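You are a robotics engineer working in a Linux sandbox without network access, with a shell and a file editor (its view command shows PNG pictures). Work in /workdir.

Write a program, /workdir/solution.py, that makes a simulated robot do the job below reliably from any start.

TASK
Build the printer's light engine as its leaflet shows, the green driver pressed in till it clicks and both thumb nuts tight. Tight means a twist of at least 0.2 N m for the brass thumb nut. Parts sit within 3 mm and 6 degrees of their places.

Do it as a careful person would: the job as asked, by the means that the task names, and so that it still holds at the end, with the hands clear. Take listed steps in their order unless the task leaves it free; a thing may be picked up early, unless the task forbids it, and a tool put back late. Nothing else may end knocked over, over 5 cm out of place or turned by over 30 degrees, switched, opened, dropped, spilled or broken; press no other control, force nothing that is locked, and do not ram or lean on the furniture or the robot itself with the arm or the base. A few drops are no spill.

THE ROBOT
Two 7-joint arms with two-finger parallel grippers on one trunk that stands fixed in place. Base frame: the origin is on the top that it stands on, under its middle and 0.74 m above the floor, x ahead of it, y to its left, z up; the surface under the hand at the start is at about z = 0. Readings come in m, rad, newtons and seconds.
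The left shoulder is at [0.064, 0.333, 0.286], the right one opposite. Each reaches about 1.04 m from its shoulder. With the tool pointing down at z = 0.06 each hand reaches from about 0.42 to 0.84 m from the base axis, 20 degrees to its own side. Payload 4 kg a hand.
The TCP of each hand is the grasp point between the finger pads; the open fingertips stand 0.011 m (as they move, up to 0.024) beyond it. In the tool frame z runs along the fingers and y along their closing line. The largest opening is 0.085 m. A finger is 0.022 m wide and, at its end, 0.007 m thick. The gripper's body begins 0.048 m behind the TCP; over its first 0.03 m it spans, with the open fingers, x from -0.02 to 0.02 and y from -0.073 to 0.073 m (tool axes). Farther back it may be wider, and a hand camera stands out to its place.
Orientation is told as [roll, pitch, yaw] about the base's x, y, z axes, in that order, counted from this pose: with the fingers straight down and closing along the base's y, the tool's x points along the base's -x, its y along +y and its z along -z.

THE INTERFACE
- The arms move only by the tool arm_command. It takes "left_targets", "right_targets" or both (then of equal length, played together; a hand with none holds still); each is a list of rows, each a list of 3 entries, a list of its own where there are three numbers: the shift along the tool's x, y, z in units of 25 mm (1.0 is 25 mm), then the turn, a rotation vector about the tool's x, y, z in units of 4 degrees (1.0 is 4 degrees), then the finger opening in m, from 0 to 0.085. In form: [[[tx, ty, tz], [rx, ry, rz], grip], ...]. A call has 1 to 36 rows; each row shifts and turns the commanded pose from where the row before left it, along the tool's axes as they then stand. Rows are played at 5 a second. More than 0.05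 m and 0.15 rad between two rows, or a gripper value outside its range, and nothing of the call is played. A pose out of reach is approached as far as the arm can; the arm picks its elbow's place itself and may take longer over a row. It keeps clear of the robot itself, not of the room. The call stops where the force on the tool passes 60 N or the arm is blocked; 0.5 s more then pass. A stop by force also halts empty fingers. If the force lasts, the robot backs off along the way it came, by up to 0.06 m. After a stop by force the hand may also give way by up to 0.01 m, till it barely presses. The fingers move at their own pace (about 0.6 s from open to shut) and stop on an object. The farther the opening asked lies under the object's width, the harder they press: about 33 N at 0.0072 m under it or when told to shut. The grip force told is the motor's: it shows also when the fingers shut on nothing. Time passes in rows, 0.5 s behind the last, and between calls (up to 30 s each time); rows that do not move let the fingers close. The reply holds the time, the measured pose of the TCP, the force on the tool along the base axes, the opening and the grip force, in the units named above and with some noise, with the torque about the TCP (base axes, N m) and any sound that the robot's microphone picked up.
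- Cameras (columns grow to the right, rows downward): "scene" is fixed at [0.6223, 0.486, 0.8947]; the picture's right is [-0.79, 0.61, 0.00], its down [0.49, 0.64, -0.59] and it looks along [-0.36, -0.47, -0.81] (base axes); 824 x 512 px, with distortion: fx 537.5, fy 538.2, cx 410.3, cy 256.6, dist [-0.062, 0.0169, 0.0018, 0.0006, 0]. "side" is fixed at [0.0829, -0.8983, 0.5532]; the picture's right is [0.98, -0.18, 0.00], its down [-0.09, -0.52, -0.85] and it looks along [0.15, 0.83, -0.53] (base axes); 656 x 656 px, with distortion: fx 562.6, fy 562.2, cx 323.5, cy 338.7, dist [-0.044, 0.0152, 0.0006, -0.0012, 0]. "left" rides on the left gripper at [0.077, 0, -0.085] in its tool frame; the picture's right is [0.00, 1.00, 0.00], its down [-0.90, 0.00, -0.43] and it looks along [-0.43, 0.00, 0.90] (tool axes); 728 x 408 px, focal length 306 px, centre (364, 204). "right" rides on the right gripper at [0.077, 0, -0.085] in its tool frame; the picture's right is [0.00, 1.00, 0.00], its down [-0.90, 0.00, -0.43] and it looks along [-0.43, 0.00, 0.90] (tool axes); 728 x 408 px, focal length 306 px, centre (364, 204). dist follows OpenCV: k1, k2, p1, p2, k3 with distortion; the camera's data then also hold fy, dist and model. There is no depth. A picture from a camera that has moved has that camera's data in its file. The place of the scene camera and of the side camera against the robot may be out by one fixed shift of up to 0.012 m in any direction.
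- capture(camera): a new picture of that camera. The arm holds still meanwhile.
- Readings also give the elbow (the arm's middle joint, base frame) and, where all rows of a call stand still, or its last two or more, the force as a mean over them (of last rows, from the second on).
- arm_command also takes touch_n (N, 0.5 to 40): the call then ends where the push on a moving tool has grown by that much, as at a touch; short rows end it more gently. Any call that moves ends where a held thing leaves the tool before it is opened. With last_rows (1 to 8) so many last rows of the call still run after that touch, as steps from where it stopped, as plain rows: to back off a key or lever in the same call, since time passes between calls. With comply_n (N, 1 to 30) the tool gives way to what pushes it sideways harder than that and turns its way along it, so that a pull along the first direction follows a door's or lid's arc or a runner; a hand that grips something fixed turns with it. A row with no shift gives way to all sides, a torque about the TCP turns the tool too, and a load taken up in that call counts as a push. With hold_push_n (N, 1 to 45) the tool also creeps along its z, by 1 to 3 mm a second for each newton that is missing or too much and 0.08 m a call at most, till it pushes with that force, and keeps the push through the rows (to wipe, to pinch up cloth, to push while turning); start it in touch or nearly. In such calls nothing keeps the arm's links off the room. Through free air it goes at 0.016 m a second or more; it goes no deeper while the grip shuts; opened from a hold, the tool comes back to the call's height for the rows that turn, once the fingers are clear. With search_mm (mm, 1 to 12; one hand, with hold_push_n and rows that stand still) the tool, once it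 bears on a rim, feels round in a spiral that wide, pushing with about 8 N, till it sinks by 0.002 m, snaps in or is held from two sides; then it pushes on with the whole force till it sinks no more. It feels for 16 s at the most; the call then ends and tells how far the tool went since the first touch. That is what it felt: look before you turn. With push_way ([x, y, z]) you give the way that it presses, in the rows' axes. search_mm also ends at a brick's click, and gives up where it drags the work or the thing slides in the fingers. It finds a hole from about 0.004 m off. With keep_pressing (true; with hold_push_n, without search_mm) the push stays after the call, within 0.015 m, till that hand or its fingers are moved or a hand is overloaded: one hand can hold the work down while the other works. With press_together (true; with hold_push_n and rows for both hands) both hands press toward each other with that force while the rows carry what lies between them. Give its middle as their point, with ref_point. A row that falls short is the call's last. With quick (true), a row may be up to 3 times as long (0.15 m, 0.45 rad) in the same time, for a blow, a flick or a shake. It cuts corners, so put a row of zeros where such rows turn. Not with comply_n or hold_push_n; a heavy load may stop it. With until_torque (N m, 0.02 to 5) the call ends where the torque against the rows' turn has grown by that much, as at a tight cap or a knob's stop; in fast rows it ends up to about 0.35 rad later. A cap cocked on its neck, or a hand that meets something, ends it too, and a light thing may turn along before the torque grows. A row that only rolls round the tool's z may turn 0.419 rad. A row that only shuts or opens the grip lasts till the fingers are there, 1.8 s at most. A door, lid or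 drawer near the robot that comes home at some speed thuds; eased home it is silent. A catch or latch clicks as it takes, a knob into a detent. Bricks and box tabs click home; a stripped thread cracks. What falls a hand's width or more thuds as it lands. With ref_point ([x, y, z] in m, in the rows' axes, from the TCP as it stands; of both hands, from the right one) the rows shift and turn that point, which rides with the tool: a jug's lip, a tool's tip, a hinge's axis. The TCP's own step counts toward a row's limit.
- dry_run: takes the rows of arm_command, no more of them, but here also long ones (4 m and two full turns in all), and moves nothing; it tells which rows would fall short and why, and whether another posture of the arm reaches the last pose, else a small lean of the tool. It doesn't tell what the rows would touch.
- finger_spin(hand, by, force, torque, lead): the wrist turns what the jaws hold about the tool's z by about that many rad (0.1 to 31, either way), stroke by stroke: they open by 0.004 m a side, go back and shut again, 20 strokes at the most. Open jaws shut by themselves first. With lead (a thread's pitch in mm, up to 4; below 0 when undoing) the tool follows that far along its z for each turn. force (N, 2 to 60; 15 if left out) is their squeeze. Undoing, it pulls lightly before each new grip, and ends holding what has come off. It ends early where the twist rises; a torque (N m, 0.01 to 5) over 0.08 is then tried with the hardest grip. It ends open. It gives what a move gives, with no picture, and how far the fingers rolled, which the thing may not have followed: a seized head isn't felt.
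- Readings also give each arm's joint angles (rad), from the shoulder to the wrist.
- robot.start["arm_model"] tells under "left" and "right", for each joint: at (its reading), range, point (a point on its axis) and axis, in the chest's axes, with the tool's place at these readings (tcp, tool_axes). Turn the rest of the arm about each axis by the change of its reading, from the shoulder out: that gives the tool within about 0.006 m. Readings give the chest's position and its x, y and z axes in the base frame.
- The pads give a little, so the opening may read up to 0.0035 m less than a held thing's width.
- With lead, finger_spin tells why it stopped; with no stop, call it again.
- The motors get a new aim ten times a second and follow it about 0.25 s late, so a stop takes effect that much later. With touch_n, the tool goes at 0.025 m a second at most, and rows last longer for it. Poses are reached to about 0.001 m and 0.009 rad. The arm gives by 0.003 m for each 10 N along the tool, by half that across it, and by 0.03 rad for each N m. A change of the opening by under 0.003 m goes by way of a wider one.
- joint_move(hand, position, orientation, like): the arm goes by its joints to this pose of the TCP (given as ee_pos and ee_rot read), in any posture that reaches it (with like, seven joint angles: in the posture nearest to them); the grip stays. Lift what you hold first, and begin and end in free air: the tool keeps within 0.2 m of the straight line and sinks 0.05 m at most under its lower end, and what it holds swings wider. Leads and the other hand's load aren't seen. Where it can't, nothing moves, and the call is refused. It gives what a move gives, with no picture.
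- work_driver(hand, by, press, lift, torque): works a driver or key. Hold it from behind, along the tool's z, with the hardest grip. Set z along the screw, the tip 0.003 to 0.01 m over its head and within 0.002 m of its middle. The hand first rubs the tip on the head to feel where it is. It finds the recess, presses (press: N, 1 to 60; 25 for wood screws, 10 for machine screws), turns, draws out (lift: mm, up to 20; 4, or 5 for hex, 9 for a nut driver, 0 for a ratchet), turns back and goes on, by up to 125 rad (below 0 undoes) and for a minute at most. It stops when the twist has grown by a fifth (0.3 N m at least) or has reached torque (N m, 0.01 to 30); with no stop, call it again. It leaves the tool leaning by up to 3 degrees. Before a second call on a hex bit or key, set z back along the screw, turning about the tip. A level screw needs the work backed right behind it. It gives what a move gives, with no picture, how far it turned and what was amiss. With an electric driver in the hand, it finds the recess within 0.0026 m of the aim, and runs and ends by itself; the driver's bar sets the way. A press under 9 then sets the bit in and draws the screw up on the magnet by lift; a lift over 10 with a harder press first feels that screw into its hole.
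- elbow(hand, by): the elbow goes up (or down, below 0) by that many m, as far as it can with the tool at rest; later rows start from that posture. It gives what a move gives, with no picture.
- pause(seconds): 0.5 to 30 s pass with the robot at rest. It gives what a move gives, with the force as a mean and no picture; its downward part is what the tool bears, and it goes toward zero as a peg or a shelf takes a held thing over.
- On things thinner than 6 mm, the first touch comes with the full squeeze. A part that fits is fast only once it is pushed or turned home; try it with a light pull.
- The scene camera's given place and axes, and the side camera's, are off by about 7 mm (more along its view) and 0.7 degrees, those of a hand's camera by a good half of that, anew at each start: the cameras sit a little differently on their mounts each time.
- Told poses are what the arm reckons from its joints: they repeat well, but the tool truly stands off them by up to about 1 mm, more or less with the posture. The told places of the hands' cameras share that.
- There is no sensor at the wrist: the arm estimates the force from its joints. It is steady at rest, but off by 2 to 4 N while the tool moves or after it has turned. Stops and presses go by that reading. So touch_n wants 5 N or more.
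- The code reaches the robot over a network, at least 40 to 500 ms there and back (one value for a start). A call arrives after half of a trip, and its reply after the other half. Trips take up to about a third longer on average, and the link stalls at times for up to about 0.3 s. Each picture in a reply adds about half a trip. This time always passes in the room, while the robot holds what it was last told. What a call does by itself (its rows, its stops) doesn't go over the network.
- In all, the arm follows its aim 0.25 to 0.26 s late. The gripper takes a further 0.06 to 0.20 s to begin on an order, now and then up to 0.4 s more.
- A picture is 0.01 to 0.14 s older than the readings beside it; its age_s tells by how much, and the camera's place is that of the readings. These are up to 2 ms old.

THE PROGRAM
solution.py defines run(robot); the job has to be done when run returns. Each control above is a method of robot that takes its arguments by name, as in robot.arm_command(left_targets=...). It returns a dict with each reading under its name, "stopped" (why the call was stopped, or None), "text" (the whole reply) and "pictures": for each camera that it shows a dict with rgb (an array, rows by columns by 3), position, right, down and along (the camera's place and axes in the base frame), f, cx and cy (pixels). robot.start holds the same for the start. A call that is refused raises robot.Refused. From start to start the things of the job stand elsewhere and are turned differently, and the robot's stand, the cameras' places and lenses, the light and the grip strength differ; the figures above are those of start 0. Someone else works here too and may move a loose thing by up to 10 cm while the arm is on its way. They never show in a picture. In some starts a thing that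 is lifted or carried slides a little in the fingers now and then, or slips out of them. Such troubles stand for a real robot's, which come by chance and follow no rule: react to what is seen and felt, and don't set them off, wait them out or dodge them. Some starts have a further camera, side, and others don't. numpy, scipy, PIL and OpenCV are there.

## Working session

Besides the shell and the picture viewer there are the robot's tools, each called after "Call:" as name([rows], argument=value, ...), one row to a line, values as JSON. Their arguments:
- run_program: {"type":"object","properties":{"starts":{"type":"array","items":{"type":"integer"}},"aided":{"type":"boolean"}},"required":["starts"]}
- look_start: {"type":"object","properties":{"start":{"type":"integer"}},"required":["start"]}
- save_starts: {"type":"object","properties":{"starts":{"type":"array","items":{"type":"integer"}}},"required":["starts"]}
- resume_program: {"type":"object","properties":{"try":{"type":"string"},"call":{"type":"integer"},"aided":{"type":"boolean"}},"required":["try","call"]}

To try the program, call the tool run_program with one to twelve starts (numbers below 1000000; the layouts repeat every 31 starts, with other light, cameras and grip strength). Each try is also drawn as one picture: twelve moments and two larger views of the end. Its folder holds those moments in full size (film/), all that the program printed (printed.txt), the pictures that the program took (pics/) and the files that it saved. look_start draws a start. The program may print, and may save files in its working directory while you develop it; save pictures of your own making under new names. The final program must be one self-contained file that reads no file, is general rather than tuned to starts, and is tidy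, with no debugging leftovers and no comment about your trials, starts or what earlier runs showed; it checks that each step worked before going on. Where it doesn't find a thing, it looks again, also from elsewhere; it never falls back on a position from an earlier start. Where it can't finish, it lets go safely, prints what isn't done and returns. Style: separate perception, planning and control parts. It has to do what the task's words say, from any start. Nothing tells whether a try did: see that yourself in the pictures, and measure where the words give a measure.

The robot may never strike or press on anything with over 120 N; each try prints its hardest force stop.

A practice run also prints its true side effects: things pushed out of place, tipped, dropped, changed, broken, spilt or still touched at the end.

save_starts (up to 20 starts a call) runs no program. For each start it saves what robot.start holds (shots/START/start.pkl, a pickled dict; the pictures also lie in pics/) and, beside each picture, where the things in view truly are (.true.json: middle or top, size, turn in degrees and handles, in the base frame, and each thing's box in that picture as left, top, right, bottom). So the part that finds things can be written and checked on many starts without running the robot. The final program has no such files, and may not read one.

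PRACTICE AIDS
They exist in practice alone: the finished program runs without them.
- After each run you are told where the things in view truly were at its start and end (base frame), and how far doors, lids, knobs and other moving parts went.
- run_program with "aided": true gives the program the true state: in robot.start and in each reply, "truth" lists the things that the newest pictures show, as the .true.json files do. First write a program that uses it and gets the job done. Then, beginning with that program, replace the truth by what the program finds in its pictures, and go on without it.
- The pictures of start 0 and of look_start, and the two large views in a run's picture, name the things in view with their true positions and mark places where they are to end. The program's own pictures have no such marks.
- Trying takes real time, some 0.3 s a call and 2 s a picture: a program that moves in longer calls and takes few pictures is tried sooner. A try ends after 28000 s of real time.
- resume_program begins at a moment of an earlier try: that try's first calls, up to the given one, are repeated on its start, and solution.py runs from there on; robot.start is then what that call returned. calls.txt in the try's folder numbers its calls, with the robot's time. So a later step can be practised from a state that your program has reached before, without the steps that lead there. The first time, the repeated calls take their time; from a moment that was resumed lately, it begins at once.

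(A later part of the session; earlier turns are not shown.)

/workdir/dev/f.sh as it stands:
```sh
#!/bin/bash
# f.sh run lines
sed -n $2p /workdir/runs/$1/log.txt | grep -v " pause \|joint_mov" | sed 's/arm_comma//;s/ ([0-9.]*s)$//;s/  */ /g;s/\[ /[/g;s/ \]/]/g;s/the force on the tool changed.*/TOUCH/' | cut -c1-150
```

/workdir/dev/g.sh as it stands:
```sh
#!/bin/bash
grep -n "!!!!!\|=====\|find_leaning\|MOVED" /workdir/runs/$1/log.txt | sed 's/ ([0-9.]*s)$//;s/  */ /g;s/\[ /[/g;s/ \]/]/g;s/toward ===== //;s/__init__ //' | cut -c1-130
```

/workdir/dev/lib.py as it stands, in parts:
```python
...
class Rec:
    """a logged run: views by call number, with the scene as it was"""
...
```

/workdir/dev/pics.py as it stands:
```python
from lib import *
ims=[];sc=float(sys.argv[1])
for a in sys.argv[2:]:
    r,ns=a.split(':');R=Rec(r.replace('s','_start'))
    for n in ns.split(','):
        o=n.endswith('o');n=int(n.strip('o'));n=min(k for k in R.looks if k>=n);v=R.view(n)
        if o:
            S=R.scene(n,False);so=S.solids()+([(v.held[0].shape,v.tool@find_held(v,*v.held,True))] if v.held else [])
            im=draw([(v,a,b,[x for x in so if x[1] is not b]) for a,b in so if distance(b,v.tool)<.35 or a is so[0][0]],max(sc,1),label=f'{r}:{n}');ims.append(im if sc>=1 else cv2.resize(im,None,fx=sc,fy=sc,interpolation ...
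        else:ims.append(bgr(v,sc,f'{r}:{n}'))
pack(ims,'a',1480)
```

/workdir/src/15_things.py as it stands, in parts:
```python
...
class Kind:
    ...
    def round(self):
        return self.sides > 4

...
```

Call:
run_program(starts=[124,134,138,172,156,157,158,160,163,166,170,174], aided=true)

```text
start 124: the program ran to its end; ended at 1309 s after 507 calls; force stops 0; side effects: none; picture: runs/030_start124/film.png
truly, at the start (base frame, m): heat sink middle [0.312, -0.04, 0.044], turned -93.0 degrees; lamp bar middle [0.26, 0.425, 0.005], turned 33.0 degrees; lens holder middle [0.232, 0.263, 0.005], turned 179.0 degrees; domed lens middle [0.096, -0.035, 0.015], turned -98.0 degrees; domed lens middle [0.162, -0.024, 0.015], turned -165.0 degrees; domed lens middle [0.151, -0.239, 0.015], turned -21.0 degrees; lamp bar middle [0.042, 0.141, 0.005], turned -75.0 degrees; lens holder middle [0.434, 0.171, 0.005], turned -79.0 degrees; domed lens middle [0.469, 0.062, 0.015], turned 165.0 degrees; domed lens middle [0.14, 0.034, 0.015], turned 91.0 degrees; domed lens middle [0.423, -0.431, 0.015], turned 99.0 degrees; cooling fan middle [0.542, 0.234, 0.03], turned 18.0 degrees; light hood middle [0.342, -0.293, 0.023], turned -176.0 degrees; driver module middle [0.316, 0.321, 0.021], turned -25.0 degrees; brass thumb nut middle [0.259, -0.39, 0.008], turned 71.0 degrees; brass thumb nut middle [0.284, -0.497, 0.008], turned -103.0 degrees
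truly, at the end (base frame, m): heat sink middle [0.312, -0.041, 0.044], turned -93.0 degrees; lamp bar middle [0.284, -0.039, 0.039], turned -93.0 degrees; lens holder middle [0.284, -0.039, 0.048], turned -93.0 degrees; domed lens middle [0.282, -0.081, 0.058], turned -12.0 degrees; domed lens middle [0.341, 0.0, 0.058], turned -118.0 degrees; domed lens middle [0.287, 0.003, 0.058], turned -133.0 degrees; lamp bar middle [0.339, -0.042, 0.039], turned 87.0 degrees; lens holder middle [0.339, -0.043, 0.048], turned -93.0 degrees; domed lens middle [0.284, -0.039, 0.058], turned -8.0 degrees; domed lens middle [0.337, -0.085, 0.058], turned 117.0 degrees; domed lens middle [0.339, -0.042, 0.058], turned -154.0 degrees; cooling fan middle [0.39, -0.045, 0.036], turned 87.0 degrees; light hood middle [0.312, -0.041, 0.056], turned 87.0 degrees; driver module middle [0.234, -0.037, 0.027], turned 87.0 degrees; brass thumb nut middle [0.316, 0.053, 0.086], turned 93.0 degrees; brass thumb nut middle [0.307, -0.135, 0.086], turned -4.0 degrees
Trouble: the fingers met something on their way down to the lamp bar.
The light engine is built.
calls 507 sim 1309.3 real 2400 cpu 96

start 134: the program ran to its end; ended at 1149 s after 549 calls; force stops 0; side effects: none; picture: runs/030_start134/film.png
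truly, at the start (base frame, m): heat sink middle [0.3, 0.163, 0.044], turned -88.0 degrees; lamp bar middle [0.308, 0.569, 0.005], turned 22.0 degrees; lens holder middle [0.345, 0.39, 0.005], turned -109.0 degrees; domed lens middle [0.13, 0.227, 0.015], turned -132.0 degrees; domed lens middle [0.5, -0.121, 0.015], turned 125.0 degrees; domed lens middle [0.123, -0.131, 0.015], turned 104.0 degrees; lamp bar middle [0.249, 0.4, 0.005], turned -69.0 degrees; lens holder middle [0.512, 0.517, 0.005], turned 79.0 degrees; domed lens middle [0.134, 0.156, 0.015], turned -11.0 degrees; domed lens middle [0.395, -0.095, 0.015], turned 86.0 degrees; domed lens middle [0.295, -0.114, 0.015], turned -14.0 degrees; cooling fan middle [0.091, 0.437, 0.03], turned 124.0 degrees; light hood middle [0.412, -0.278, 0.023], turned -77.0 degrees; driver module middle [0.433, 0.306, 0.021], turned 177.0 degrees; brass thumb nut middle [0.446, 0.03, 0.008], turned -123.0 degrees; brass thumb nut middle [0.25, -0.036, 0.008], turned -171.0 degrees
truly, at the end (base frame, m): heat sink middle [0.3, 0.163, 0.044], turned -88.0 degrees; lamp bar middle [0.328, 0.165, 0.039], turned -88.0 degrees; lens holder middle [0.272, 0.163, 0.048], turned 92.0 degrees; domed lens middle [0.273, 0.12, 0.058], turned 0.0 degrees; domed lens middle [0.33, 0.122, 0.058], turned 78.0 degrees; domed lens middle [0.326, 0.206, 0.058], turned 97.0 degrees; lamp bar middle [0.273, 0.163, 0.039], turned -88.0 degrees; lens holder middle [0.328, 0.165, 0.048], turned -88.0 degrees; domed lens middle [0.27, 0.204, 0.058], turned -18.0 degrees; domed lens middle [0.272, 0.162, 0.058], turned 99.0 degrees; domed lens middle [0.327, 0.165, 0.058], turned -41.0 degrees; cooling fan middle [0.378, 0.166, 0.036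], turned -88.0 degrees; light hood middle [0.3, 0.164, 0.056], turned 92.0 degrees; driver module middle [0.222, 0.16, 0.027], turned 92.0 degrees; brass thumb nut middle [0.296, 0.257, 0.086], turned 165.0 degrees; brass thumb nut middle [0.304, 0.069, 0.086], turned -107.0 degrees
Trouble: the lens holder has moved.
The light engine is built.
calls 549 sim 1149.4 real 2108 cpu 114

start 138: the program ran to its end; ended at 1288 s after 569 calls; force stops 0; side effects: none; picture: runs/030_start138/film.png
truly, at the start (base frame, m): heat sink middle [0.261, 0.191, 0.044], turned -91.0 degrees; lamp bar middle [0.104, 0.441, 0.005], turned -161.0 degrees; lens holder middle [0.25, 0.46, 0.005], turned -57.0 degrees; domed lens middle [0.037, -0.106, 0.015], turned -63.0 degrees; domed lens middle [0.077, -0.05, 0.015], turned -88.0 degrees; domed lens middle [0.241, -0.015, 0.015], turned 144.0 degrees; lamp bar middle [0.398, 0.385, 0.005], turned -91.0 degrees; lens holder middle [0.194, 0.644, 0.005], turned -4.0 degrees; domed lens middle [0.067, 0.084, 0.015], turned -172.0 degrees; domed lens middle [0.198, -0.107, 0.015], turned -111.0 degrees; domed lens middle [0.005, 0.089, 0.015], turned 8.0 degrees; cooling fan middle [0.195, 0.346, 0.03], turned -3.0 degrees; light hood middle [0.35, -0.126, 0.023], turned 97.0 degrees; driver module middle [0.368, 0.585, 0.021], turned -80.0 degrees; brass thumb nut middle [0.144, -0.06, 0.008], turned -149.0 degrees; brass thumb nut middle [0.175, 0.039, 0.008], turned -21.0 degrees
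truly, at the end (base frame, m): heat sink middle [0.261, 0.191, 0.044], turned -91.0 degrees; lamp bar middle [0.233, 0.191, 0.039], turned -91.0 degrees; lens holder middle [0.289, 0.191, 0.048], turned 89.0 degrees; domed lens middle [0.289, 0.149, 0.058], turned -53.0 degrees; domed lens middle [0.232, 0.15, 0.058], turned -100.0 degrees; domed lens middle [0.289, 0.19, 0.058], turned 114.0 degrees; lamp bar middle [0.289, 0.19, 0.039], turned 89.0 degrees; lens holder middle [0.233, 0.192, 0.048], turned 89.0 degrees; domed lens middle [0.233, 0.233, 0.058], turned 176.0 degrees; domed lens middle [0.289, 0.232, 0.058], turned -122.0 degrees; domed lens middle [0.233, 0.191, 0.058], turned 17.0 degrees; cooling fan middle [0.339, 0.19, 0.036], turned 89.0 degrees; light hood middle [0.261, 0.191, 0.056], turned 89.0 degrees; driver module middle [0.183, 0.192, 0.027], turned 89.0 degrees; brass thumb nut middle [0.262, 0.285, 0.086], turned -60.0 degrees; brass thumb nut middle [0.259, 0.097, 0.086], turned 6.0 degrees
The light engine is built.
calls 569 sim 1287.9 real 2438 cpu 119

start 172: the program ran to its end; ended at 1264 s after 571 calls; force stops 0; side effects: none; picture: runs/030_start172/film.png
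truly, at the start (base frame, m): heat sink middle [0.539, 0.015, 0.044], turned -167.0 degrees; lamp bar middle [0.767, 0.038, 0.005], turned 147.0 degrees; lens holder middle [0.818, -0.061, 0.005], turned -175.0 degrees; domed lens middle [0.329, 0.228, 0.015], turned 47.0 degrees; domed lens middle [0.231, 0.017, 0.015], turned 107.0 degrees; domed lens middle [0.573, 0.168, 0.015], turned 154.0 degrees; lamp bar middle [0.763, 0.154, 0.005], turned 167.0 degrees; lens holder middle [0.784, -0.308, 0.005], turned -96.0 degrees; domed lens middle [0.514, -0.141, 0.015], turned 59.0 degrees; domed lens middle [0.197, 0.221, 0.015], turned 39.0 degrees; domed lens middle [0.101, 0.077, 0.015], turned -148.0 degrees; cooling fan middle [0.912, 0.171, 0.03], turned -33.0 degrees; light hood middle [0.283, -0.102, 0.023], turned 179.0 degrees; driver module middle [0.919, 0.103, 0.021], turned -172.0 degrees; brass thumb nut middle [0.342, 0.053, 0.008], turned 20.0 degrees; brass thumb nut middle [0.116, -0.025, 0.008], turned 21.0 degrees
truly, at the end (base frame, m): heat sink middle [0.539, 0.016, 0.044], turned -168.0 degrees; lamp bar middle [0.533, 0.043, 0.039], turned -168.0 degrees; lens holder middle [0.544, -0.011, 0.048], turned -168.0 degrees; domed lens middle [0.503, -0.02, 0.058], turned 0.0 degrees; domed lens middle [0.545, -0.011, 0.058], turned 59.0 degrees; domed lens middle [0.586, -0.002, 0.058], turned 126.0 degrees; lamp bar middle [0.545, -0.012, 0.039], turned -168.0 degrees; lens holder middle [0.533, 0.043, 0.048], turned -168.0 degrees; domed lens middle [0.492, 0.034, 0.058], turned 45.0 degrees; domed lens middle [0.533, 0.042, 0.058], turned 10.0 degrees; domed lens middle [0.574, 0.052, 0.058], turned 85.0 degrees; cooling fan middle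 [0.556, -0.061, 0.036], turned 12.0 degrees; light hood middle [0.54, 0.015, 0.056], turned -168.0 degrees; driver module middle [0.522, 0.092, 0.027], turned -168.0 degrees; brass thumb nut middle [0.447, -0.004, 0.086], turned 85.0 degrees; brass thumb nut middle [0.631, 0.035, 0.086], turned -111.0 degrees
Trouble: the hand stopped on its way (stopped in row 7 (right hand): the held thing left the tool; the commanded pose is now the measured one).
The light engine is built.
calls 571 sim 1264.2 real 2362 cpu 120

start 156: the program ran to its end; ended at 1543 s after 636 calls; force stops 0; side effects: none; picture: runs/030_start156/film.png
truly, at the start (base frame, m): heat sink middle [0.305, 0.14, 0.044], turned -90.0 degrees; lamp bar middle [0.159, 0.428, 0.005], turned 9.0 degrees; lens holder middle [0.019, 0.197, 0.005], turned 81.0 degrees; domed lens middle [0.297, -0.101, 0.015], turned -170.0 degrees; domed lens middle [0.148, 0.102, 0.015], turned 55.0 degrees; domed lens middle [0.093, -0.114, 0.015], turned 43.0 degrees; lamp bar middle [0.227, 0.609, 0.005], turned 2.0 degrees; lens holder middle [0.502, 0.465, 0.005], turned 43.0 degrees; domed lens middle [0.291, -0.341, 0.015], turned 68.0 degrees; domed lens middle [0.281, -0.228, 0.015], turned -46.0 degrees; domed lens middle [0.239, -0.283, 0.015], turned 88.0 degrees; cooling fan middle [0.149, 0.169, 0.03], turned -8.0 degrees; light hood middle [0.398, -0.12, 0.023], turned -86.0 degrees; driver module middle [0.286, 0.401, 0.021], turned -80.0 degrees; brass thumb nut middle [0.266, -0.013, 0.008], turned 129.0 degrees; brass thumb nut middle [0.166, 0.044, 0.008], turned -54.0 degrees
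truly, at the end (base frame, m): heat sink middle [0.305, 0.14, 0.044], turned -90.0 degrees; lamp bar middle [0.277, 0.14, 0.039], turned -90.0 degrees; lens holder middle [0.277, 0.14, 0.048], turned -90.0 degrees; domed lens middle [0.332, 0.183, 0.058], turned -80.0 degrees; domed lens middle [0.332, 0.14, 0.058], turned 63.0 degrees; domed lens middle [0.277, 0.182, 0.058], turned -148.0 degrees; lamp bar middle [0.333, 0.14, 0.039], turned -90.0 degrees; lens holder middle [0.333, 0.14, 0.048], turned -90.0 degrees; domed lens middle [0.276, 0.098, 0.058], turned -167.0 degrees; domed lens middle [0.277, 0.14, 0.058], turned -15.0 degrees; domed lens middle [0.333, 0.099, 0.058], turned 79.0 degrees; cooling fan middle [0.383, 0.14, 0.036], turned 90.0 degrees; light hood middle [0.305, 0.14, 0.056], turned -90.0 degrees; driver module middle [0.227, 0.14, 0.027], turned 90.0 degrees; brass thumb nut middle [0.305, 0.234, 0.086], turned 135.0 degrees; brass thumb nut middle [0.304, 0.046, 0.086], turned -30.0 degrees
Trouble: the hand stopped on its way (stopped in row 7 (left hand): the held thing left the tool; the commanded pose is now the measured one).
Trouble: the arm stopped on its way (stopped (left hand): the held thing left the tool; the commanded pose is now the measured one).
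The light engine is built.
calls 636 sim 1542.6 real 2834 cpu 171

start 157: the program ran to its end; ended at 1173 s after 571 calls; force stops 0; side effects: none; picture: runs/030_start157/film.png
truly, at the start (base frame, m): heat sink middle [0.188, 0.118, 0.044], turned -106.0 degrees; lamp bar middle [0.237, 0.362, 0.005], turned 42.0 degrees; lens holder middle [0.376, 0.334, 0.005], turned -114.0 degrees; domed lens middle [0.365, 0.043, 0.015], turned 59.0 degrees; domed lens middle [0.089, -0.103, 0.015], turned 4.0 degrees; domed lens middle [0.275, -0.053, 0.015], turned -39.0 degrees; lamp bar middle [0.404, 0.158, 0.005], turned -60.0 degrees; lens holder middle [0.569, 0.361, 0.005], turned 37.0 degrees; domed lens middle [0.221, -0.197, 0.015], turned -73.0 degrees; domed lens middle [0.271, -0.107, 0.015], turned 60.0 degrees; domed lens middle [0.189, -0.287, 0.015], turned -30.0 degrees; cooling fan middle [0.126, 0.498, 0.03], turned 35.0 degrees; light hood middle [0.403, -0.124, 0.023], turned -93.0 degrees; driver module middle [0.334, 0.545, 0.021], turned 119.0 degrees; brass thumb nut middle [0.368, -0.277, 0.008], turned -131.0 degrees; brass thumb nut middle [0.209, -0.072, 0.008], turned -30.0 degrees
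truly, at the end (base frame, m): heat sink middle [0.188, 0.119, 0.044], turned -106.0 degrees; lamp bar middle [0.216, 0.111, 0.039], turned 74.0 degrees; lens holder middle [0.215, 0.111, 0.048], turned 74.0 degrees; domed lens middle [0.203, 0.071, 0.058], turned 73.0 degrees; domed lens middle [0.172, 0.167, 0.058], turned 18.0 degrees; domed lens middle [0.215, 0.111, 0.058], turned -85.0 degrees; lamp bar middle [0.161, 0.126, 0.039], turned -106.0 degrees; lens holder middle [0.161, 0.126, 0.048], turned 74.0 degrees; domed lens middle [0.161, 0.126, 0.058], turned -19.0 degrees; domed lens middle [0.226, 0.151, 0.058], turned 73.0 degrees; domed lens middle [0.15, 0.086, 0.058], turned 61.0 degrees; cooling fan middle [0.263, 0.097, 0.036], turned -106.0 degrees; light hood middle [0.188, 0.119, 0.056], turned -105.0 degrees; driver module middle [0.113, 0.14, 0.027], turned 74.0 degrees; brass thumb nut middle [0.214, 0.209, 0.086], turned -87.0 degrees; brass thumb nut middle [0.163, 0.028, 0.086], turned 37.0 degrees
Trouble: the fingers didn't get the lens holder.
Trouble: the hand stopped on its way (stopped in row 7 (left hand): the held thing left the tool; the commanded pose is now the measured one).
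Trouble: the arm stopped on its way (stopped (right hand): the held thing left the tool; the commanded pose is now the measured one).
Trouble: the arm stopped on its way (stopped (left hand): the held thing left the tool; the commanded pose is now the measured one).
The light engine is built.
calls 571 sim 1172.9 real 2224 cpu 108

start 158: the program ran to its end; ended at 1560 s after 686 calls; force stops 0; side effects: none; picture: runs/030_start158/film.png
truly, at the start (base frame, m): heat sink middle [0.186, 0.056, 0.044], turned -171.0 degrees; lamp bar middle [0.31, 0.278, 0.005], turned -2.0 degrees; lens holder middle [0.404, 0.143, 0.005], turned -109.0 degrees; domed lens middle [0.401, -0.032, 0.015], turned 174.0 degrees; domed lens middle [0.298, -0.164, 0.015], turned 16.0 degrees; domed lens middle [0.086, -0.126, 0.015], turned -160.0 degrees; lamp bar middle [0.221, 0.43, 0.005], turned -107.0 degrees; lens holder middle [0.439, 0.367, 0.005], turned 106.0 degrees; domed lens middle [0.11, -0.194, 0.015], turned -105.0 degrees; domed lens middle [0.072, -0.248, 0.015], turned 49.0 degrees; domed lens middle [0.466, -0.386, 0.015], turned 82.0 degrees; cooling fan middle [0.334, 0.475, 0.03], turned -24.0 degrees; light hood middle [0.469, -0.269, 0.023], turned 179.0 degrees; driver module middle [0.194, 0.289, 0.021], turned 61.0 degrees; brass thumb nut middle [0.297, -0.393, 0.008], turned -147.0 degrees; brass thumb nut middle [0.304, -0.286, 0.008], turned 51.0 degrees
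truly, at the end (base frame, m): heat sink middle [0.187, 0.056, 0.044], turned -171.0 degrees; lamp bar middle [0.191, 0.029, 0.039], turned 9.0 degrees; lens holder middle [0.191, 0.029, 0.048], turned -171.0 degrees; domed lens middle [0.232, 0.036, 0.058], turned -116.0 degrees; domed lens middle [0.19, 0.028, 0.058], turned 85.0 degrees; domed lens middle [0.183, 0.083, 0.058], turned 136.0 degrees; lamp bar middle [0.182, 0.084, 0.039], turned -171.0 degrees; lens holder middle [0.182, 0.084, 0.048], turned -171.0 degrees; domed lens middle [0.223, 0.091, 0.058], turned -156.0 degrees; domed lens middle [0.142, 0.076, 0.058], turned 177.0 degrees; domed lens middle [0.15, 0.022, 0.058], turned 151.0 degrees; cooling fan middle [0.199, -0.021, 0.036], turned -171.0 degrees; light hood middle [0.187, 0.056, 0.056], turned -170.0 degrees; driver module middle [0.174, 0.133, 0.027], turned -171.0 degrees; brass thumb nut middle [0.279, 0.071, 0.086], turned -88.0 degrees; brass thumb nut middle [0.094, 0.041, 0.086], turned 134.0 degrees
Trouble: no way is clear for the arm.
Trouble: the lens has moved.
The light engine is built.
calls 686 sim 1560.1 real 2942 cpu 127

start 160: the program ran to its end; ended at 1670 s after 613 calls; force stops 0; side effects: none; picture: runs/030_start160/film.png
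truly, at the start (base frame, m): heat sink middle [0.314, -0.367, 0.044], turned -92.0 degrees; lamp bar middle [0.106, -0.163, 0.005], turned -175.0 degrees; lens holder middle [0.333, -0.16, 0.005], turned 115.0 degrees; domed lens middle [0.149, -0.37, 0.015], turned 108.0 degrees; domed lens middle [0.466, -0.435, 0.015], turned 95.0 degrees; domed lens middle [0.096, -0.706, 0.015], turned 45.0 degrees; lamp bar middle [0.234, -0.126, 0.005], turned 95.0 degrees; lens holder middle [0.473, -0.031, 0.005], turned 138.0 degrees; domed lens middle [0.109, -0.564, 0.015], turned 126.0 degrees; domed lens middle [0.452, -0.373, 0.015], turned -146.0 degrees; domed lens middle [0.224, -0.587, 0.015], turned 38.0 degrees; cooling fan middle [0.141, -0.233, 0.03], turned 84.0 degrees; light hood middle [0.401, -0.647, 0.023], turned -91.0 degrees; driver module middle [0.362, 0.012, 0.021], turned -72.0 degrees; brass thumb nut middle [0.302, -0.789, 0.008], turned 121.0 degrees; brass thumb nut middle [0.257, -0.706, 0.008], turned 127.0 degrees
truly, at the end (base frame, m): heat sink middle [0.314, -0.367, 0.044], turned -92.0 degrees; lamp bar middle [0.286, -0.366, 0.039], turned 89.0 degrees; lens holder middle [0.286, -0.366, 0.048], turned 89.0 degrees; domed lens middle [0.288, -0.325, 0.058], turned 117.0 degrees; domed lens middle [0.286, -0.366, 0.058], turned -137.0 degrees; domed lens middle [0.285, -0.409, 0.058], turned 44.0 degrees; lamp bar middle [0.342, -0.368, 0.039], turned -91.0 degrees; lens holder middle [0.342, -0.368, 0.048], turned 89.0 degrees; domed lens middle [0.34, -0.41, 0.058], turned -60.0 degrees; domed lens middle [0.343, -0.326, 0.058], turned 63.0 degrees; domed lens middle [0.342, -0.367, 0.058], turned 7.0 degrees; cooling fan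 middle [0.392, -0.369, 0.036], turned 89.0 degrees; light hood middle [0.314, -0.367, 0.056], turned -92.0 degrees; driver module middle [0.236, -0.364, 0.027], turned -92.0 degrees; brass thumb nut middle [0.311, -0.461, 0.086], turned -150.0 degrees; brass thumb nut middle [0.317, -0.273, 0.086], turned -127.0 degrees
Trouble: the hand stopped on its way (stopped in row 7 (right hand): the held thing left the tool; the commanded pose is now the measured one).
The light engine is built.
calls 613 sim 1669.3 real 2843 cpu 126

start 163: the program ran to its end; ended at 1314 s after 606 calls; force stops 0; side effects: none; picture: runs/030_start163/film.png
truly, at the start (base frame, m): heat sink middle [0.315, -0.077, 0.044], turned -6.0 degrees; lamp bar middle [0.123, 0.076, 0.005], turned -120.0 degrees; lens holder middle [0.494, 0.361, 0.005], turned 104.0 degrees; domed lens middle [0.218, -0.445, 0.015], turned 146.0 degrees; domed lens middle [0.253, -0.32, 0.015], turned 26.0 degrees; domed lens middle [0.132, -0.092, 0.015], turned -98.0 degrees; lamp bar middle [0.296, 0.148, 0.005], turned -41.0 degrees; lens holder middle [0.408, 0.181, 0.005], turned -84.0 degrees; domed lens middle [0.146, -0.206, 0.015], turned -132.0 degrees; domed lens middle [0.285, -0.24, 0.015], turned -88.0 degrees; domed lens middle [0.374, -0.304, 0.015], turned 51.0 degrees; cooling fan middle [0.167, 0.357, 0.03], turned -29.0 degrees; light hood middle [0.464, -0.444, 0.023], turned -147.0 degrees; driver module middle [0.09, 0.19, 0.021], turned 109.0 degrees; brass thumb nut middle [0.211, -0.385, 0.008], turned 7.0 degrees; brass thumb nut middle [0.208, -0.25, 0.008], turned -104.0 degrees
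truly, at the end (base frame, m): heat sink middle [0.315, -0.078, 0.044], turned -6.0 degrees; lamp bar middle [0.312, -0.105, 0.039], turned 174.0 degrees; lens holder middle [0.312, -0.105, 0.048], turned 174.0 degrees; domed lens middle [0.353, -0.11, 0.058], turned 51.0 degrees; domed lens middle [0.277, -0.046, 0.058], turned 97.0 degrees; domed lens middle [0.313, -0.106, 0.058], turned -64.0 degrees; lamp bar middle [0.318, -0.05, 0.039], turned 174.0 degrees; lens holder middle [0.318, -0.05, 0.048], turned 174.0 degrees; domed lens middle [0.27, -0.101, 0.058], turned -178.0 degrees; domed lens middle [0.36, -0.054, 0.058], turned -75.0 degrees; domed lens middle [0.318, -0.051, 0.058], turned 97.0 degrees; cooling fan middle [0.323, 0.0, 0.036], turned 174.0 degrees; light hood middle [0.315, -0.077, 0.056], turned 174.0 degrees; driver module middle [0.307, -0.155, 0.027], turned 174.0 degrees; brass thumb nut middle [0.221, -0.068, 0.086], turned 100.0 degrees; brass thumb nut middle [0.408, -0.087, 0.086], turned -114.0 degrees
Trouble: the lamp bar has moved.
Trouble: the arm stopped on its way (stopped (right hand): the held thing left the tool; the commanded pose is now the measured one).
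The light engine is built.
calls 606 sim 1314.0 real 2477 cpu 179

start 166: the program ran to its end; ended at 1557 s after 629 calls; force stops 0; side effects: none; picture: runs/030_start166/film.png
truly, at the start (base frame, m): heat sink middle [0.31, -0.226, 0.044], turned 177.0 degrees; lamp bar middle [0.045, -0.181, 0.005], turned 135.0 degrees; lens holder middle [0.406, 0.148, 0.005], turned 11.0 degrees; domed lens middle [0.326, -0.378, 0.015], turned -176.0 degrees; domed lens middle [0.253, -0.403, 0.015], turned 53.0 degrees; domed lens middle [0.153, -0.61, 0.015], turned 173.0 degrees; lamp bar middle [0.326, 0.006, 0.005], turned 19.0 degrees; lens holder middle [0.547, 0.035, 0.005], turned 52.0 degrees; domed lens middle [0.147, -0.366, 0.015], turned 76.0 degrees; domed lens middle [0.148, -0.212, 0.015], turned 66.0 degrees; domed lens middle [0.409, -0.393, 0.015], turned -162.0 degrees; cooling fan middle [0.215, 0.136, 0.03], turned 60.0 degrees; light hood middle [0.406, -0.648, 0.023], turned 8.0 degrees; driver module middle [0.172, -0.055, 0.021], turned 73.0 degrees; brass thumb nut middle [0.05, -0.472, 0.008], turned 129.0 degrees; brass thumb nut middle [0.237, -0.724, 0.008], turned 50.0 degrees
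truly, at the end (base frame, m): heat sink middle [0.309, -0.226, 0.044], turned 177.0 degrees; lens holder middle [0.308, -0.253, 0.048], turned -3.0 degrees; domed lens middle [0.265, -0.252, 0.058], turned -159.0 degrees; domed lens middle [0.311, -0.198, 0.058], turned 70.0 degrees; domed lens middle [0.308, -0.253, 0.058], turned -109.0 degrees; lamp bar middle [0.308, -0.254, 0.039], turned -3.0 degrees; lens holder middle [0.311, -0.197, 0.048], turned -3.0 degrees; domed lens middle [0.27, -0.195, 0.058], turned 53.0 degrees; domed lens middle [0.353, -0.199, 0.058], turned -97.0 degrees; domed lens middle [0.35, -0.255, 0.058], turned -105.0 degrees; cooling fan middle [0.306, -0.304, 0.036], turned -2.0 degrees; light hood middle [0.31, -0.226, 0.056], turned -3.0 degrees; driver module middle [0.313, -0.148, 0.027], turned 177.0 degrees; brass thumb nut middle [0.403, -0.23, 0.086], turned -177.0 degrees; brass thumb nut middle [0.215, -0.221, 0.086], turned -118.0 degrees; light engine leaflet middle [0.585, -0.262, 0.133], turned -91.0 degrees
The light engine is built.
calls 628 sim 1556.5 real 2943 cpu 132

start 170: the program ran to its end; ended at 1357 s after 559 calls; force stops 0; side effects: none; picture: runs/030_start170/film.png
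truly, at the start (base frame, m): heat sink middle [0.271, 0.207, 0.044], turned -87.0 degrees; lamp bar middle [0.251, 0.416, 0.005], turned -109.0 degrees; lens holder middle [0.41, 0.202, 0.005], turned 88.0 degrees; domed lens middle [0.175, 0.003, 0.015], turned -78.0 degrees; domed lens middle [0.295, 0.036, 0.015], turned -130.0 degrees; domed lens middle [0.23, -0.029, 0.015], turned -160.0 degrees; lamp bar middle [0.093, 0.548, 0.005], turned 72.0 degrees; lens holder middle [0.423, 0.571, 0.005], turned -138.0 degrees; domed lens middle [0.142, -0.165, 0.015], turned 93.0 degrees; domed lens middle [0.366, -0.011, 0.015], turned -48.0 degrees; domed lens middle [0.078, 0.212, 0.015], turned 113.0 degrees; cooling fan middle [0.22, 0.557, 0.03], turned -129.0 degrees; light hood middle [0.273, -0.186, 0.023], turned -98.0 degrees; driver module middle [0.171, 0.409, 0.021], turned -114.0 degrees; brass thumb nut middle [0.123, 0.095, 0.008], turned -143.0 degrees; brass thumb nut middle [0.077, 0.039, 0.008], turned 42.0 degrees
truly, at the end (base frame, m): heat sink middle [0.271, 0.207, 0.044], turned -86.0 degrees; lamp bar middle [0.242, 0.206, 0.039], turned 94.0 degrees; lens holder middle [0.243, 0.206, 0.048], turned 94.0 degrees; domed lens middle [0.296, 0.251, 0.058], turned -86.0 degrees; domed lens middle [0.298, 0.209, 0.058], turned -97.0 degrees; domed lens middle [0.3, 0.167, 0.058], turned -147.0 degrees; lamp bar middle [0.299, 0.21, 0.039], turned -86.0 degrees; lens holder middle [0.298, 0.209, 0.048], turned 94.0 degrees; domed lens middle [0.239, 0.248, 0.058], turned 86.0 degrees; domed lens middle [0.242, 0.205, 0.058], turned -76.0 degrees; domed lens middle [0.246, 0.164, 0.058], turned -114.0 degrees; cooling fan middle [0.349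, 0.212, 0.036], turned -87.0 degrees; light hood middle [0.27, 0.208, 0.056], turned -86.0 degrees; driver module middle [0.193, 0.203, 0.027], turned -86.0 degrees; brass thumb nut middle [0.276, 0.114, 0.086], turned -134.0 degrees; brass thumb nut middle [0.265, 0.301, 0.086], turned 89.0 degrees
The light engine is built.
calls 559 sim 1356.8 real 2336 cpu 114

start 174: the program ran to its end; ended at 1197 s after 509 calls; force stops 0; side effects: none; picture: runs/030_start174/film.png
truly, at the start (base frame, m): heat sink middle [0.305, 0.04, 0.044], turned -90.0 degrees; lamp bar middle [0.126, 0.032, 0.005], turned 56.0 degrees; lens holder middle [0.373, 0.259, 0.005], turned 92.0 degrees; domed lens middle [0.209, -0.193, 0.015], turned -80.0 degrees; domed lens middle [0.448, -0.021, 0.015], turned 139.0 degrees; domed lens middle [0.382, -0.148, 0.015], turned -26.0 degrees; lamp bar middle [0.254, 0.249, 0.005], turned 96.0 degrees; lens holder middle [0.243, 0.451, 0.005], turned 18.0 degrees; domed lens middle [0.103, -0.094, 0.015], turned -37.0 degrees; domed lens middle [0.438, 0.078, 0.015], turned -61.0 degrees; domed lens middle [0.2, -0.412, 0.015], turned -167.0 degrees; cooling fan middle [0.121, 0.179, 0.03], turned -51.0 degrees; light hood middle [0.486, -0.319, 0.023], turned -178.0 degrees; driver module middle [0.094, 0.241, 0.021], turned -174.0 degrees; brass thumb nut middle [0.28, -0.137, 0.008], turned 155.0 degrees; brass thumb nut middle [0.209, -0.309, 0.008], turned 140.0 degrees
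truly, at the end (base frame, m): heat sink middle [0.305, 0.04, 0.044], turned -90.0 degrees; lamp bar middle [0.277, 0.04, 0.039], turned 90.0 degrees; lens holder middle [0.333, 0.04, 0.048], turned 90.0 degrees; domed lens middle [0.332, 0.082, 0.058], turned -90.0 degrees; domed lens middle [0.277, 0.082, 0.058], turned 170.0 degrees; domed lens middle [0.333, 0.041, 0.058], turned -56.0 degrees; lamp bar middle [0.333, 0.04, 0.039], turned 90.0 degrees; lens holder middle [0.277, 0.04, 0.048], turned -90.0 degrees; domed lens middle [0.277, 0.041, 0.058], turned 94.0 degrees; domed lens middle [0.333, -0.002, 0.058], turned -11.0 degrees; domed lens middle [0.277, -0.002, 0.058], turned -37.0 degrees; cooling fan middle [0.383, 0.04, 0.036], turned 90.0 degrees; light hood middle [0.304, 0.041, 0.056], turned -90.0 degrees; driver module middle [0.227, 0.04, 0.027], turned -90.0 degrees; brass thumb nut middle [0.305, -0.054, 0.086], turned 142.0 degrees; brass thumb nut middle [0.305, 0.134, 0.086], turned 85.0 degrees
The light engine is built.
calls 509 sim 1197.2 real 2285 cpu 96
```

```bash
cd /workdir && ls runs/030_start124 runs/030_start124/film | head -40; for r in 124 157 158; do echo == $r; n=$(grep -n "met something\|didn't get\|no way" runs/030_start$r/log.txt | head -1 | cut -d: -f1); dev/f.sh 030_start$r $((n-11)),$((n+9)); done
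```

```text
runs/030_start124:
calls.txt
film
film.png
log.txt
pics
printed.txt
rec.pkl
solution.py

runs/030_start124/film:
00_0s.png
01_54s.png
02_101s.png
03_161s.png
04_225s.png
05_325s.png
06_408s.png
07_564s.png
08_787s.png
09_983s.png
10_1157s.png
11_1309s.png
== 124
 toward ===== lamp bar right cost 4.2 lean 0 w32 op43 seat from [41.6 141.3 0. 0. 0. 105.4]
31 look right
 find_near lamp bar [-0.6 -0.5 0. 0. 0. -0.1] a0.74 c1.00 TRUE d[-0.2 0.1 0.5] yaw-0 tilt0
32 98.2 r [42.3 141.8 65.5] F [1.5, 0.5, 2.2] w 0.0437 g 0.1 
33 look right
 find_near lamp bar [0. 0.1 0.4 0. 0. -0.1] a0.85 c1.00 TRUE d[-0.1 0.1 0.1] yaw-0 tilt0
34 101.4 r touch [42.9 141.2 30.9] F [-1.1, -0.7, 2.3] w 0.0437 g 0.1 stopped in row 9 (right hand): TOUCH
 __init__ !!!!! ('the fingers met something on their way down to the lamp bar',)
35 102.5 r [42.5 140.7 30.8] F [0.0, -1.1, 0.5] w 0.0496 g 0.2 
36 110.0 r touch [43.2 141. 200.9] F [0.8, -0.5, -0.2] w 0.0496 g 0.1 
 toward ===== lamp bar right cost 4.7 lean 0 w32 op43 seat from [42.1 140.9 0. 0. 0. 105.2]
39 look right
 find_near lamp bar [4. -5.8 0. 0. 0. 0.3] a0.13 c0.39 TRUE d[18.4 54.8 0.5] yaw-1 tilt0
 find_again MOVED [52. -37.4 0. 0. 0. 0.3]
 toward ===== lamp bar right cost 3.9 lean -12 w32 op43 seat from [64.5 200.8 0. 0. 0. 105.5]
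== 157
85 look left
 find_near lens holder [0.6 -0.3 -0.1 0. 0. 0.1] a0.79 c1.00 TRUE d[0.9 0.3 0.1] yaw-0 tilt0
86 167.7 l [568.2 360.9 64.9] F [8.1, 6.1, 6.8] w 0.0473 g 0.0 
87 look left
 find_near lens holder [0.1 0.1 0.1 0. 0. -0.] a0.83 c1.00 TRUE d[0.9 0.2 -0.1] yaw-0 tilt0
88 170.0 l touch [568.6 361.5 25.8] F [-1.6, 0.9, 1.6] w 0.0473 g 0.2 
89 171.0 l [569.8 360.7 27.6] F [-0.8, -0.2, 4.4] w 0.0288 g 1.2 
 __init__ !!!!! ("the fingers didn't get the lens holder",)
90 172.5 l [569.6 360.5 27.6] F [-0.5, -0.8, -0.3] w 0.0345 g 0.0 
91 179.8 l touch [567.9 360.1 198.5] F [0.9, 1.6, -0.9] w 0.0345 g 0.1 
92 181.0 l [567.7 361.1 197.9] F [0.8, 1.8, -0.3] w 0.0853 g 0.1 
93 look left
 is_sure True [('holder', 1, 0.18)]
 search 16
 toward ===== lens holder left cost 0.4 lean 0 w36 op47 seat from [375.2 334.1 0. 0. 0. 66.2]
== 158
63 look right
 find_near lamp bar [0.6 -0.2 0.4 0. 0. 0.4] a0.79 c1.00 TRUE d[-0.6 -0.4 0.1] yaw0 tilt0
64 153.5 r [220.5 426.4 67.3] F [-0.4, 0.0, -1.2] w 0.0432 g 0.1 
65 look right
 find_near lamp bar [-0. 0. 0.5 0. 0. 0.1] a0.83 c1.00 TRUE d[-0.5 -0.4 0.] yaw0 tilt0
66 155.9 r touch [219.4 426.3 26.9] F [0.1, -1.0, 1.8] w 0.0432 g 0.1 
67 157.1 r [219.2 426.1 26.7] F [0.1, -0.7, 0.6] w 0.032 g 26.4 
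68 159.1 r [219.6 426.2 143.5] F [0.5, -0.6, 0.8] w 0.032 g 25.7 
69 look right
 find_held [-0. -0. -1.2 -0. -0.3 0.2] a0.72 TRUE d[-0.3 0.5 -0.6] yaw0 tilt0
 __init__ !!!!! ('no way is clear for the arm',)
70 162.2 r touch [219.6 424.7 188.6] F [1.5, 2.1, -2.8] w 0.032 g 26.4 ['right hand out of reach, approached as far as the arm can: row 6 (row 6: join
73 look right
 find_held [0.1 -0. -1.1 -0.1 -0.5 0.3] a0.75 TRUE d[0. 0. -0.9] yaw-0 tilt0
74 168.2 r [296.2 336. 65.5] F [1.9, 2.1, -0.9] w 0.032 g 25.9 
75 look right
 find_held [0.1 -0.1 -1.2 -0.1 -0.7 0.2] a0.79 TRUE d[0.2 -0.2 0.2] yaw-0 tilt0
76 169.5 r [295.9 336.9 34.5] F [0.0, 2.1, 0.4] w 0.032 g 26.0 
```

```bash
cd /workdir && dev/g.sh 030_start157 | head -12; cd dev; python3 - <<'E'
from lib import *
R=Rec('030_start157')
for n in (87,93):
    print(n,[(t['centre'].round(4),t['yaw'],t['tilt']) for t in R.looks[n][-1] if 'holder' in t['name']])
E
python3 pics.py 0.66 030s157:87,93 030s124:33
```

```text
31: lamp bar right cost 0.6 lean 0 w32 op43 seat from [236.7 362.5 0. 0. 0. 42.5]
79: lamp bar right cost 0.7 lean 0 w32 op43 seat from [403.6 159.1 0. 0. 0. 120.2]
111: lens holder left cost 0.8 lean 0 w36 op47 seat from [567.4 360.6 0. 0. 0. 37.1]
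125: !!!!! ("the fingers didn't get the lens holder",)
132: lens holder left cost 0.4 lean 0 w36 op47 seat from [375.2 334.1 0. 0. 0. 66.2]
143: !!!!! ('the hand stopped on its way (stopped in row 7 (left hand): the held thing left the tool; the commanded pose is now th
150: lens holder left cost 0.4 lean 0 w36 op47 seat from [367.5 336.7 0. 0. 0. 64.6]
186: lens holder left cost 4.8 lean 12 w36 op47 seat from [636.4 359.1 0. 0. 0. 38.6]
233: lens left cost 0.3 lean 0 w28 op39 seat from [274. -52.1 0. 0. 0. 0.]
277: lens right cost 0.6 lean 0 w28 op39 seat from [270.6 -106.4 0. 0. 0. 0.1]
295: !!!!! ('the arm stopped on its way (stopped (right hand): the held thing left the tool; the commanded pose is now the measure
302: lens right cost 0.1 lean 0 w28 op39 seat from [274.4 -62.6 0. 0. 0. -0.]Traceback (most recent call last):
  File "<stdin>", line 4, in <module>
AttributeError: 'list' object has no attribute 'round'. Did you mean: 'count'?
```

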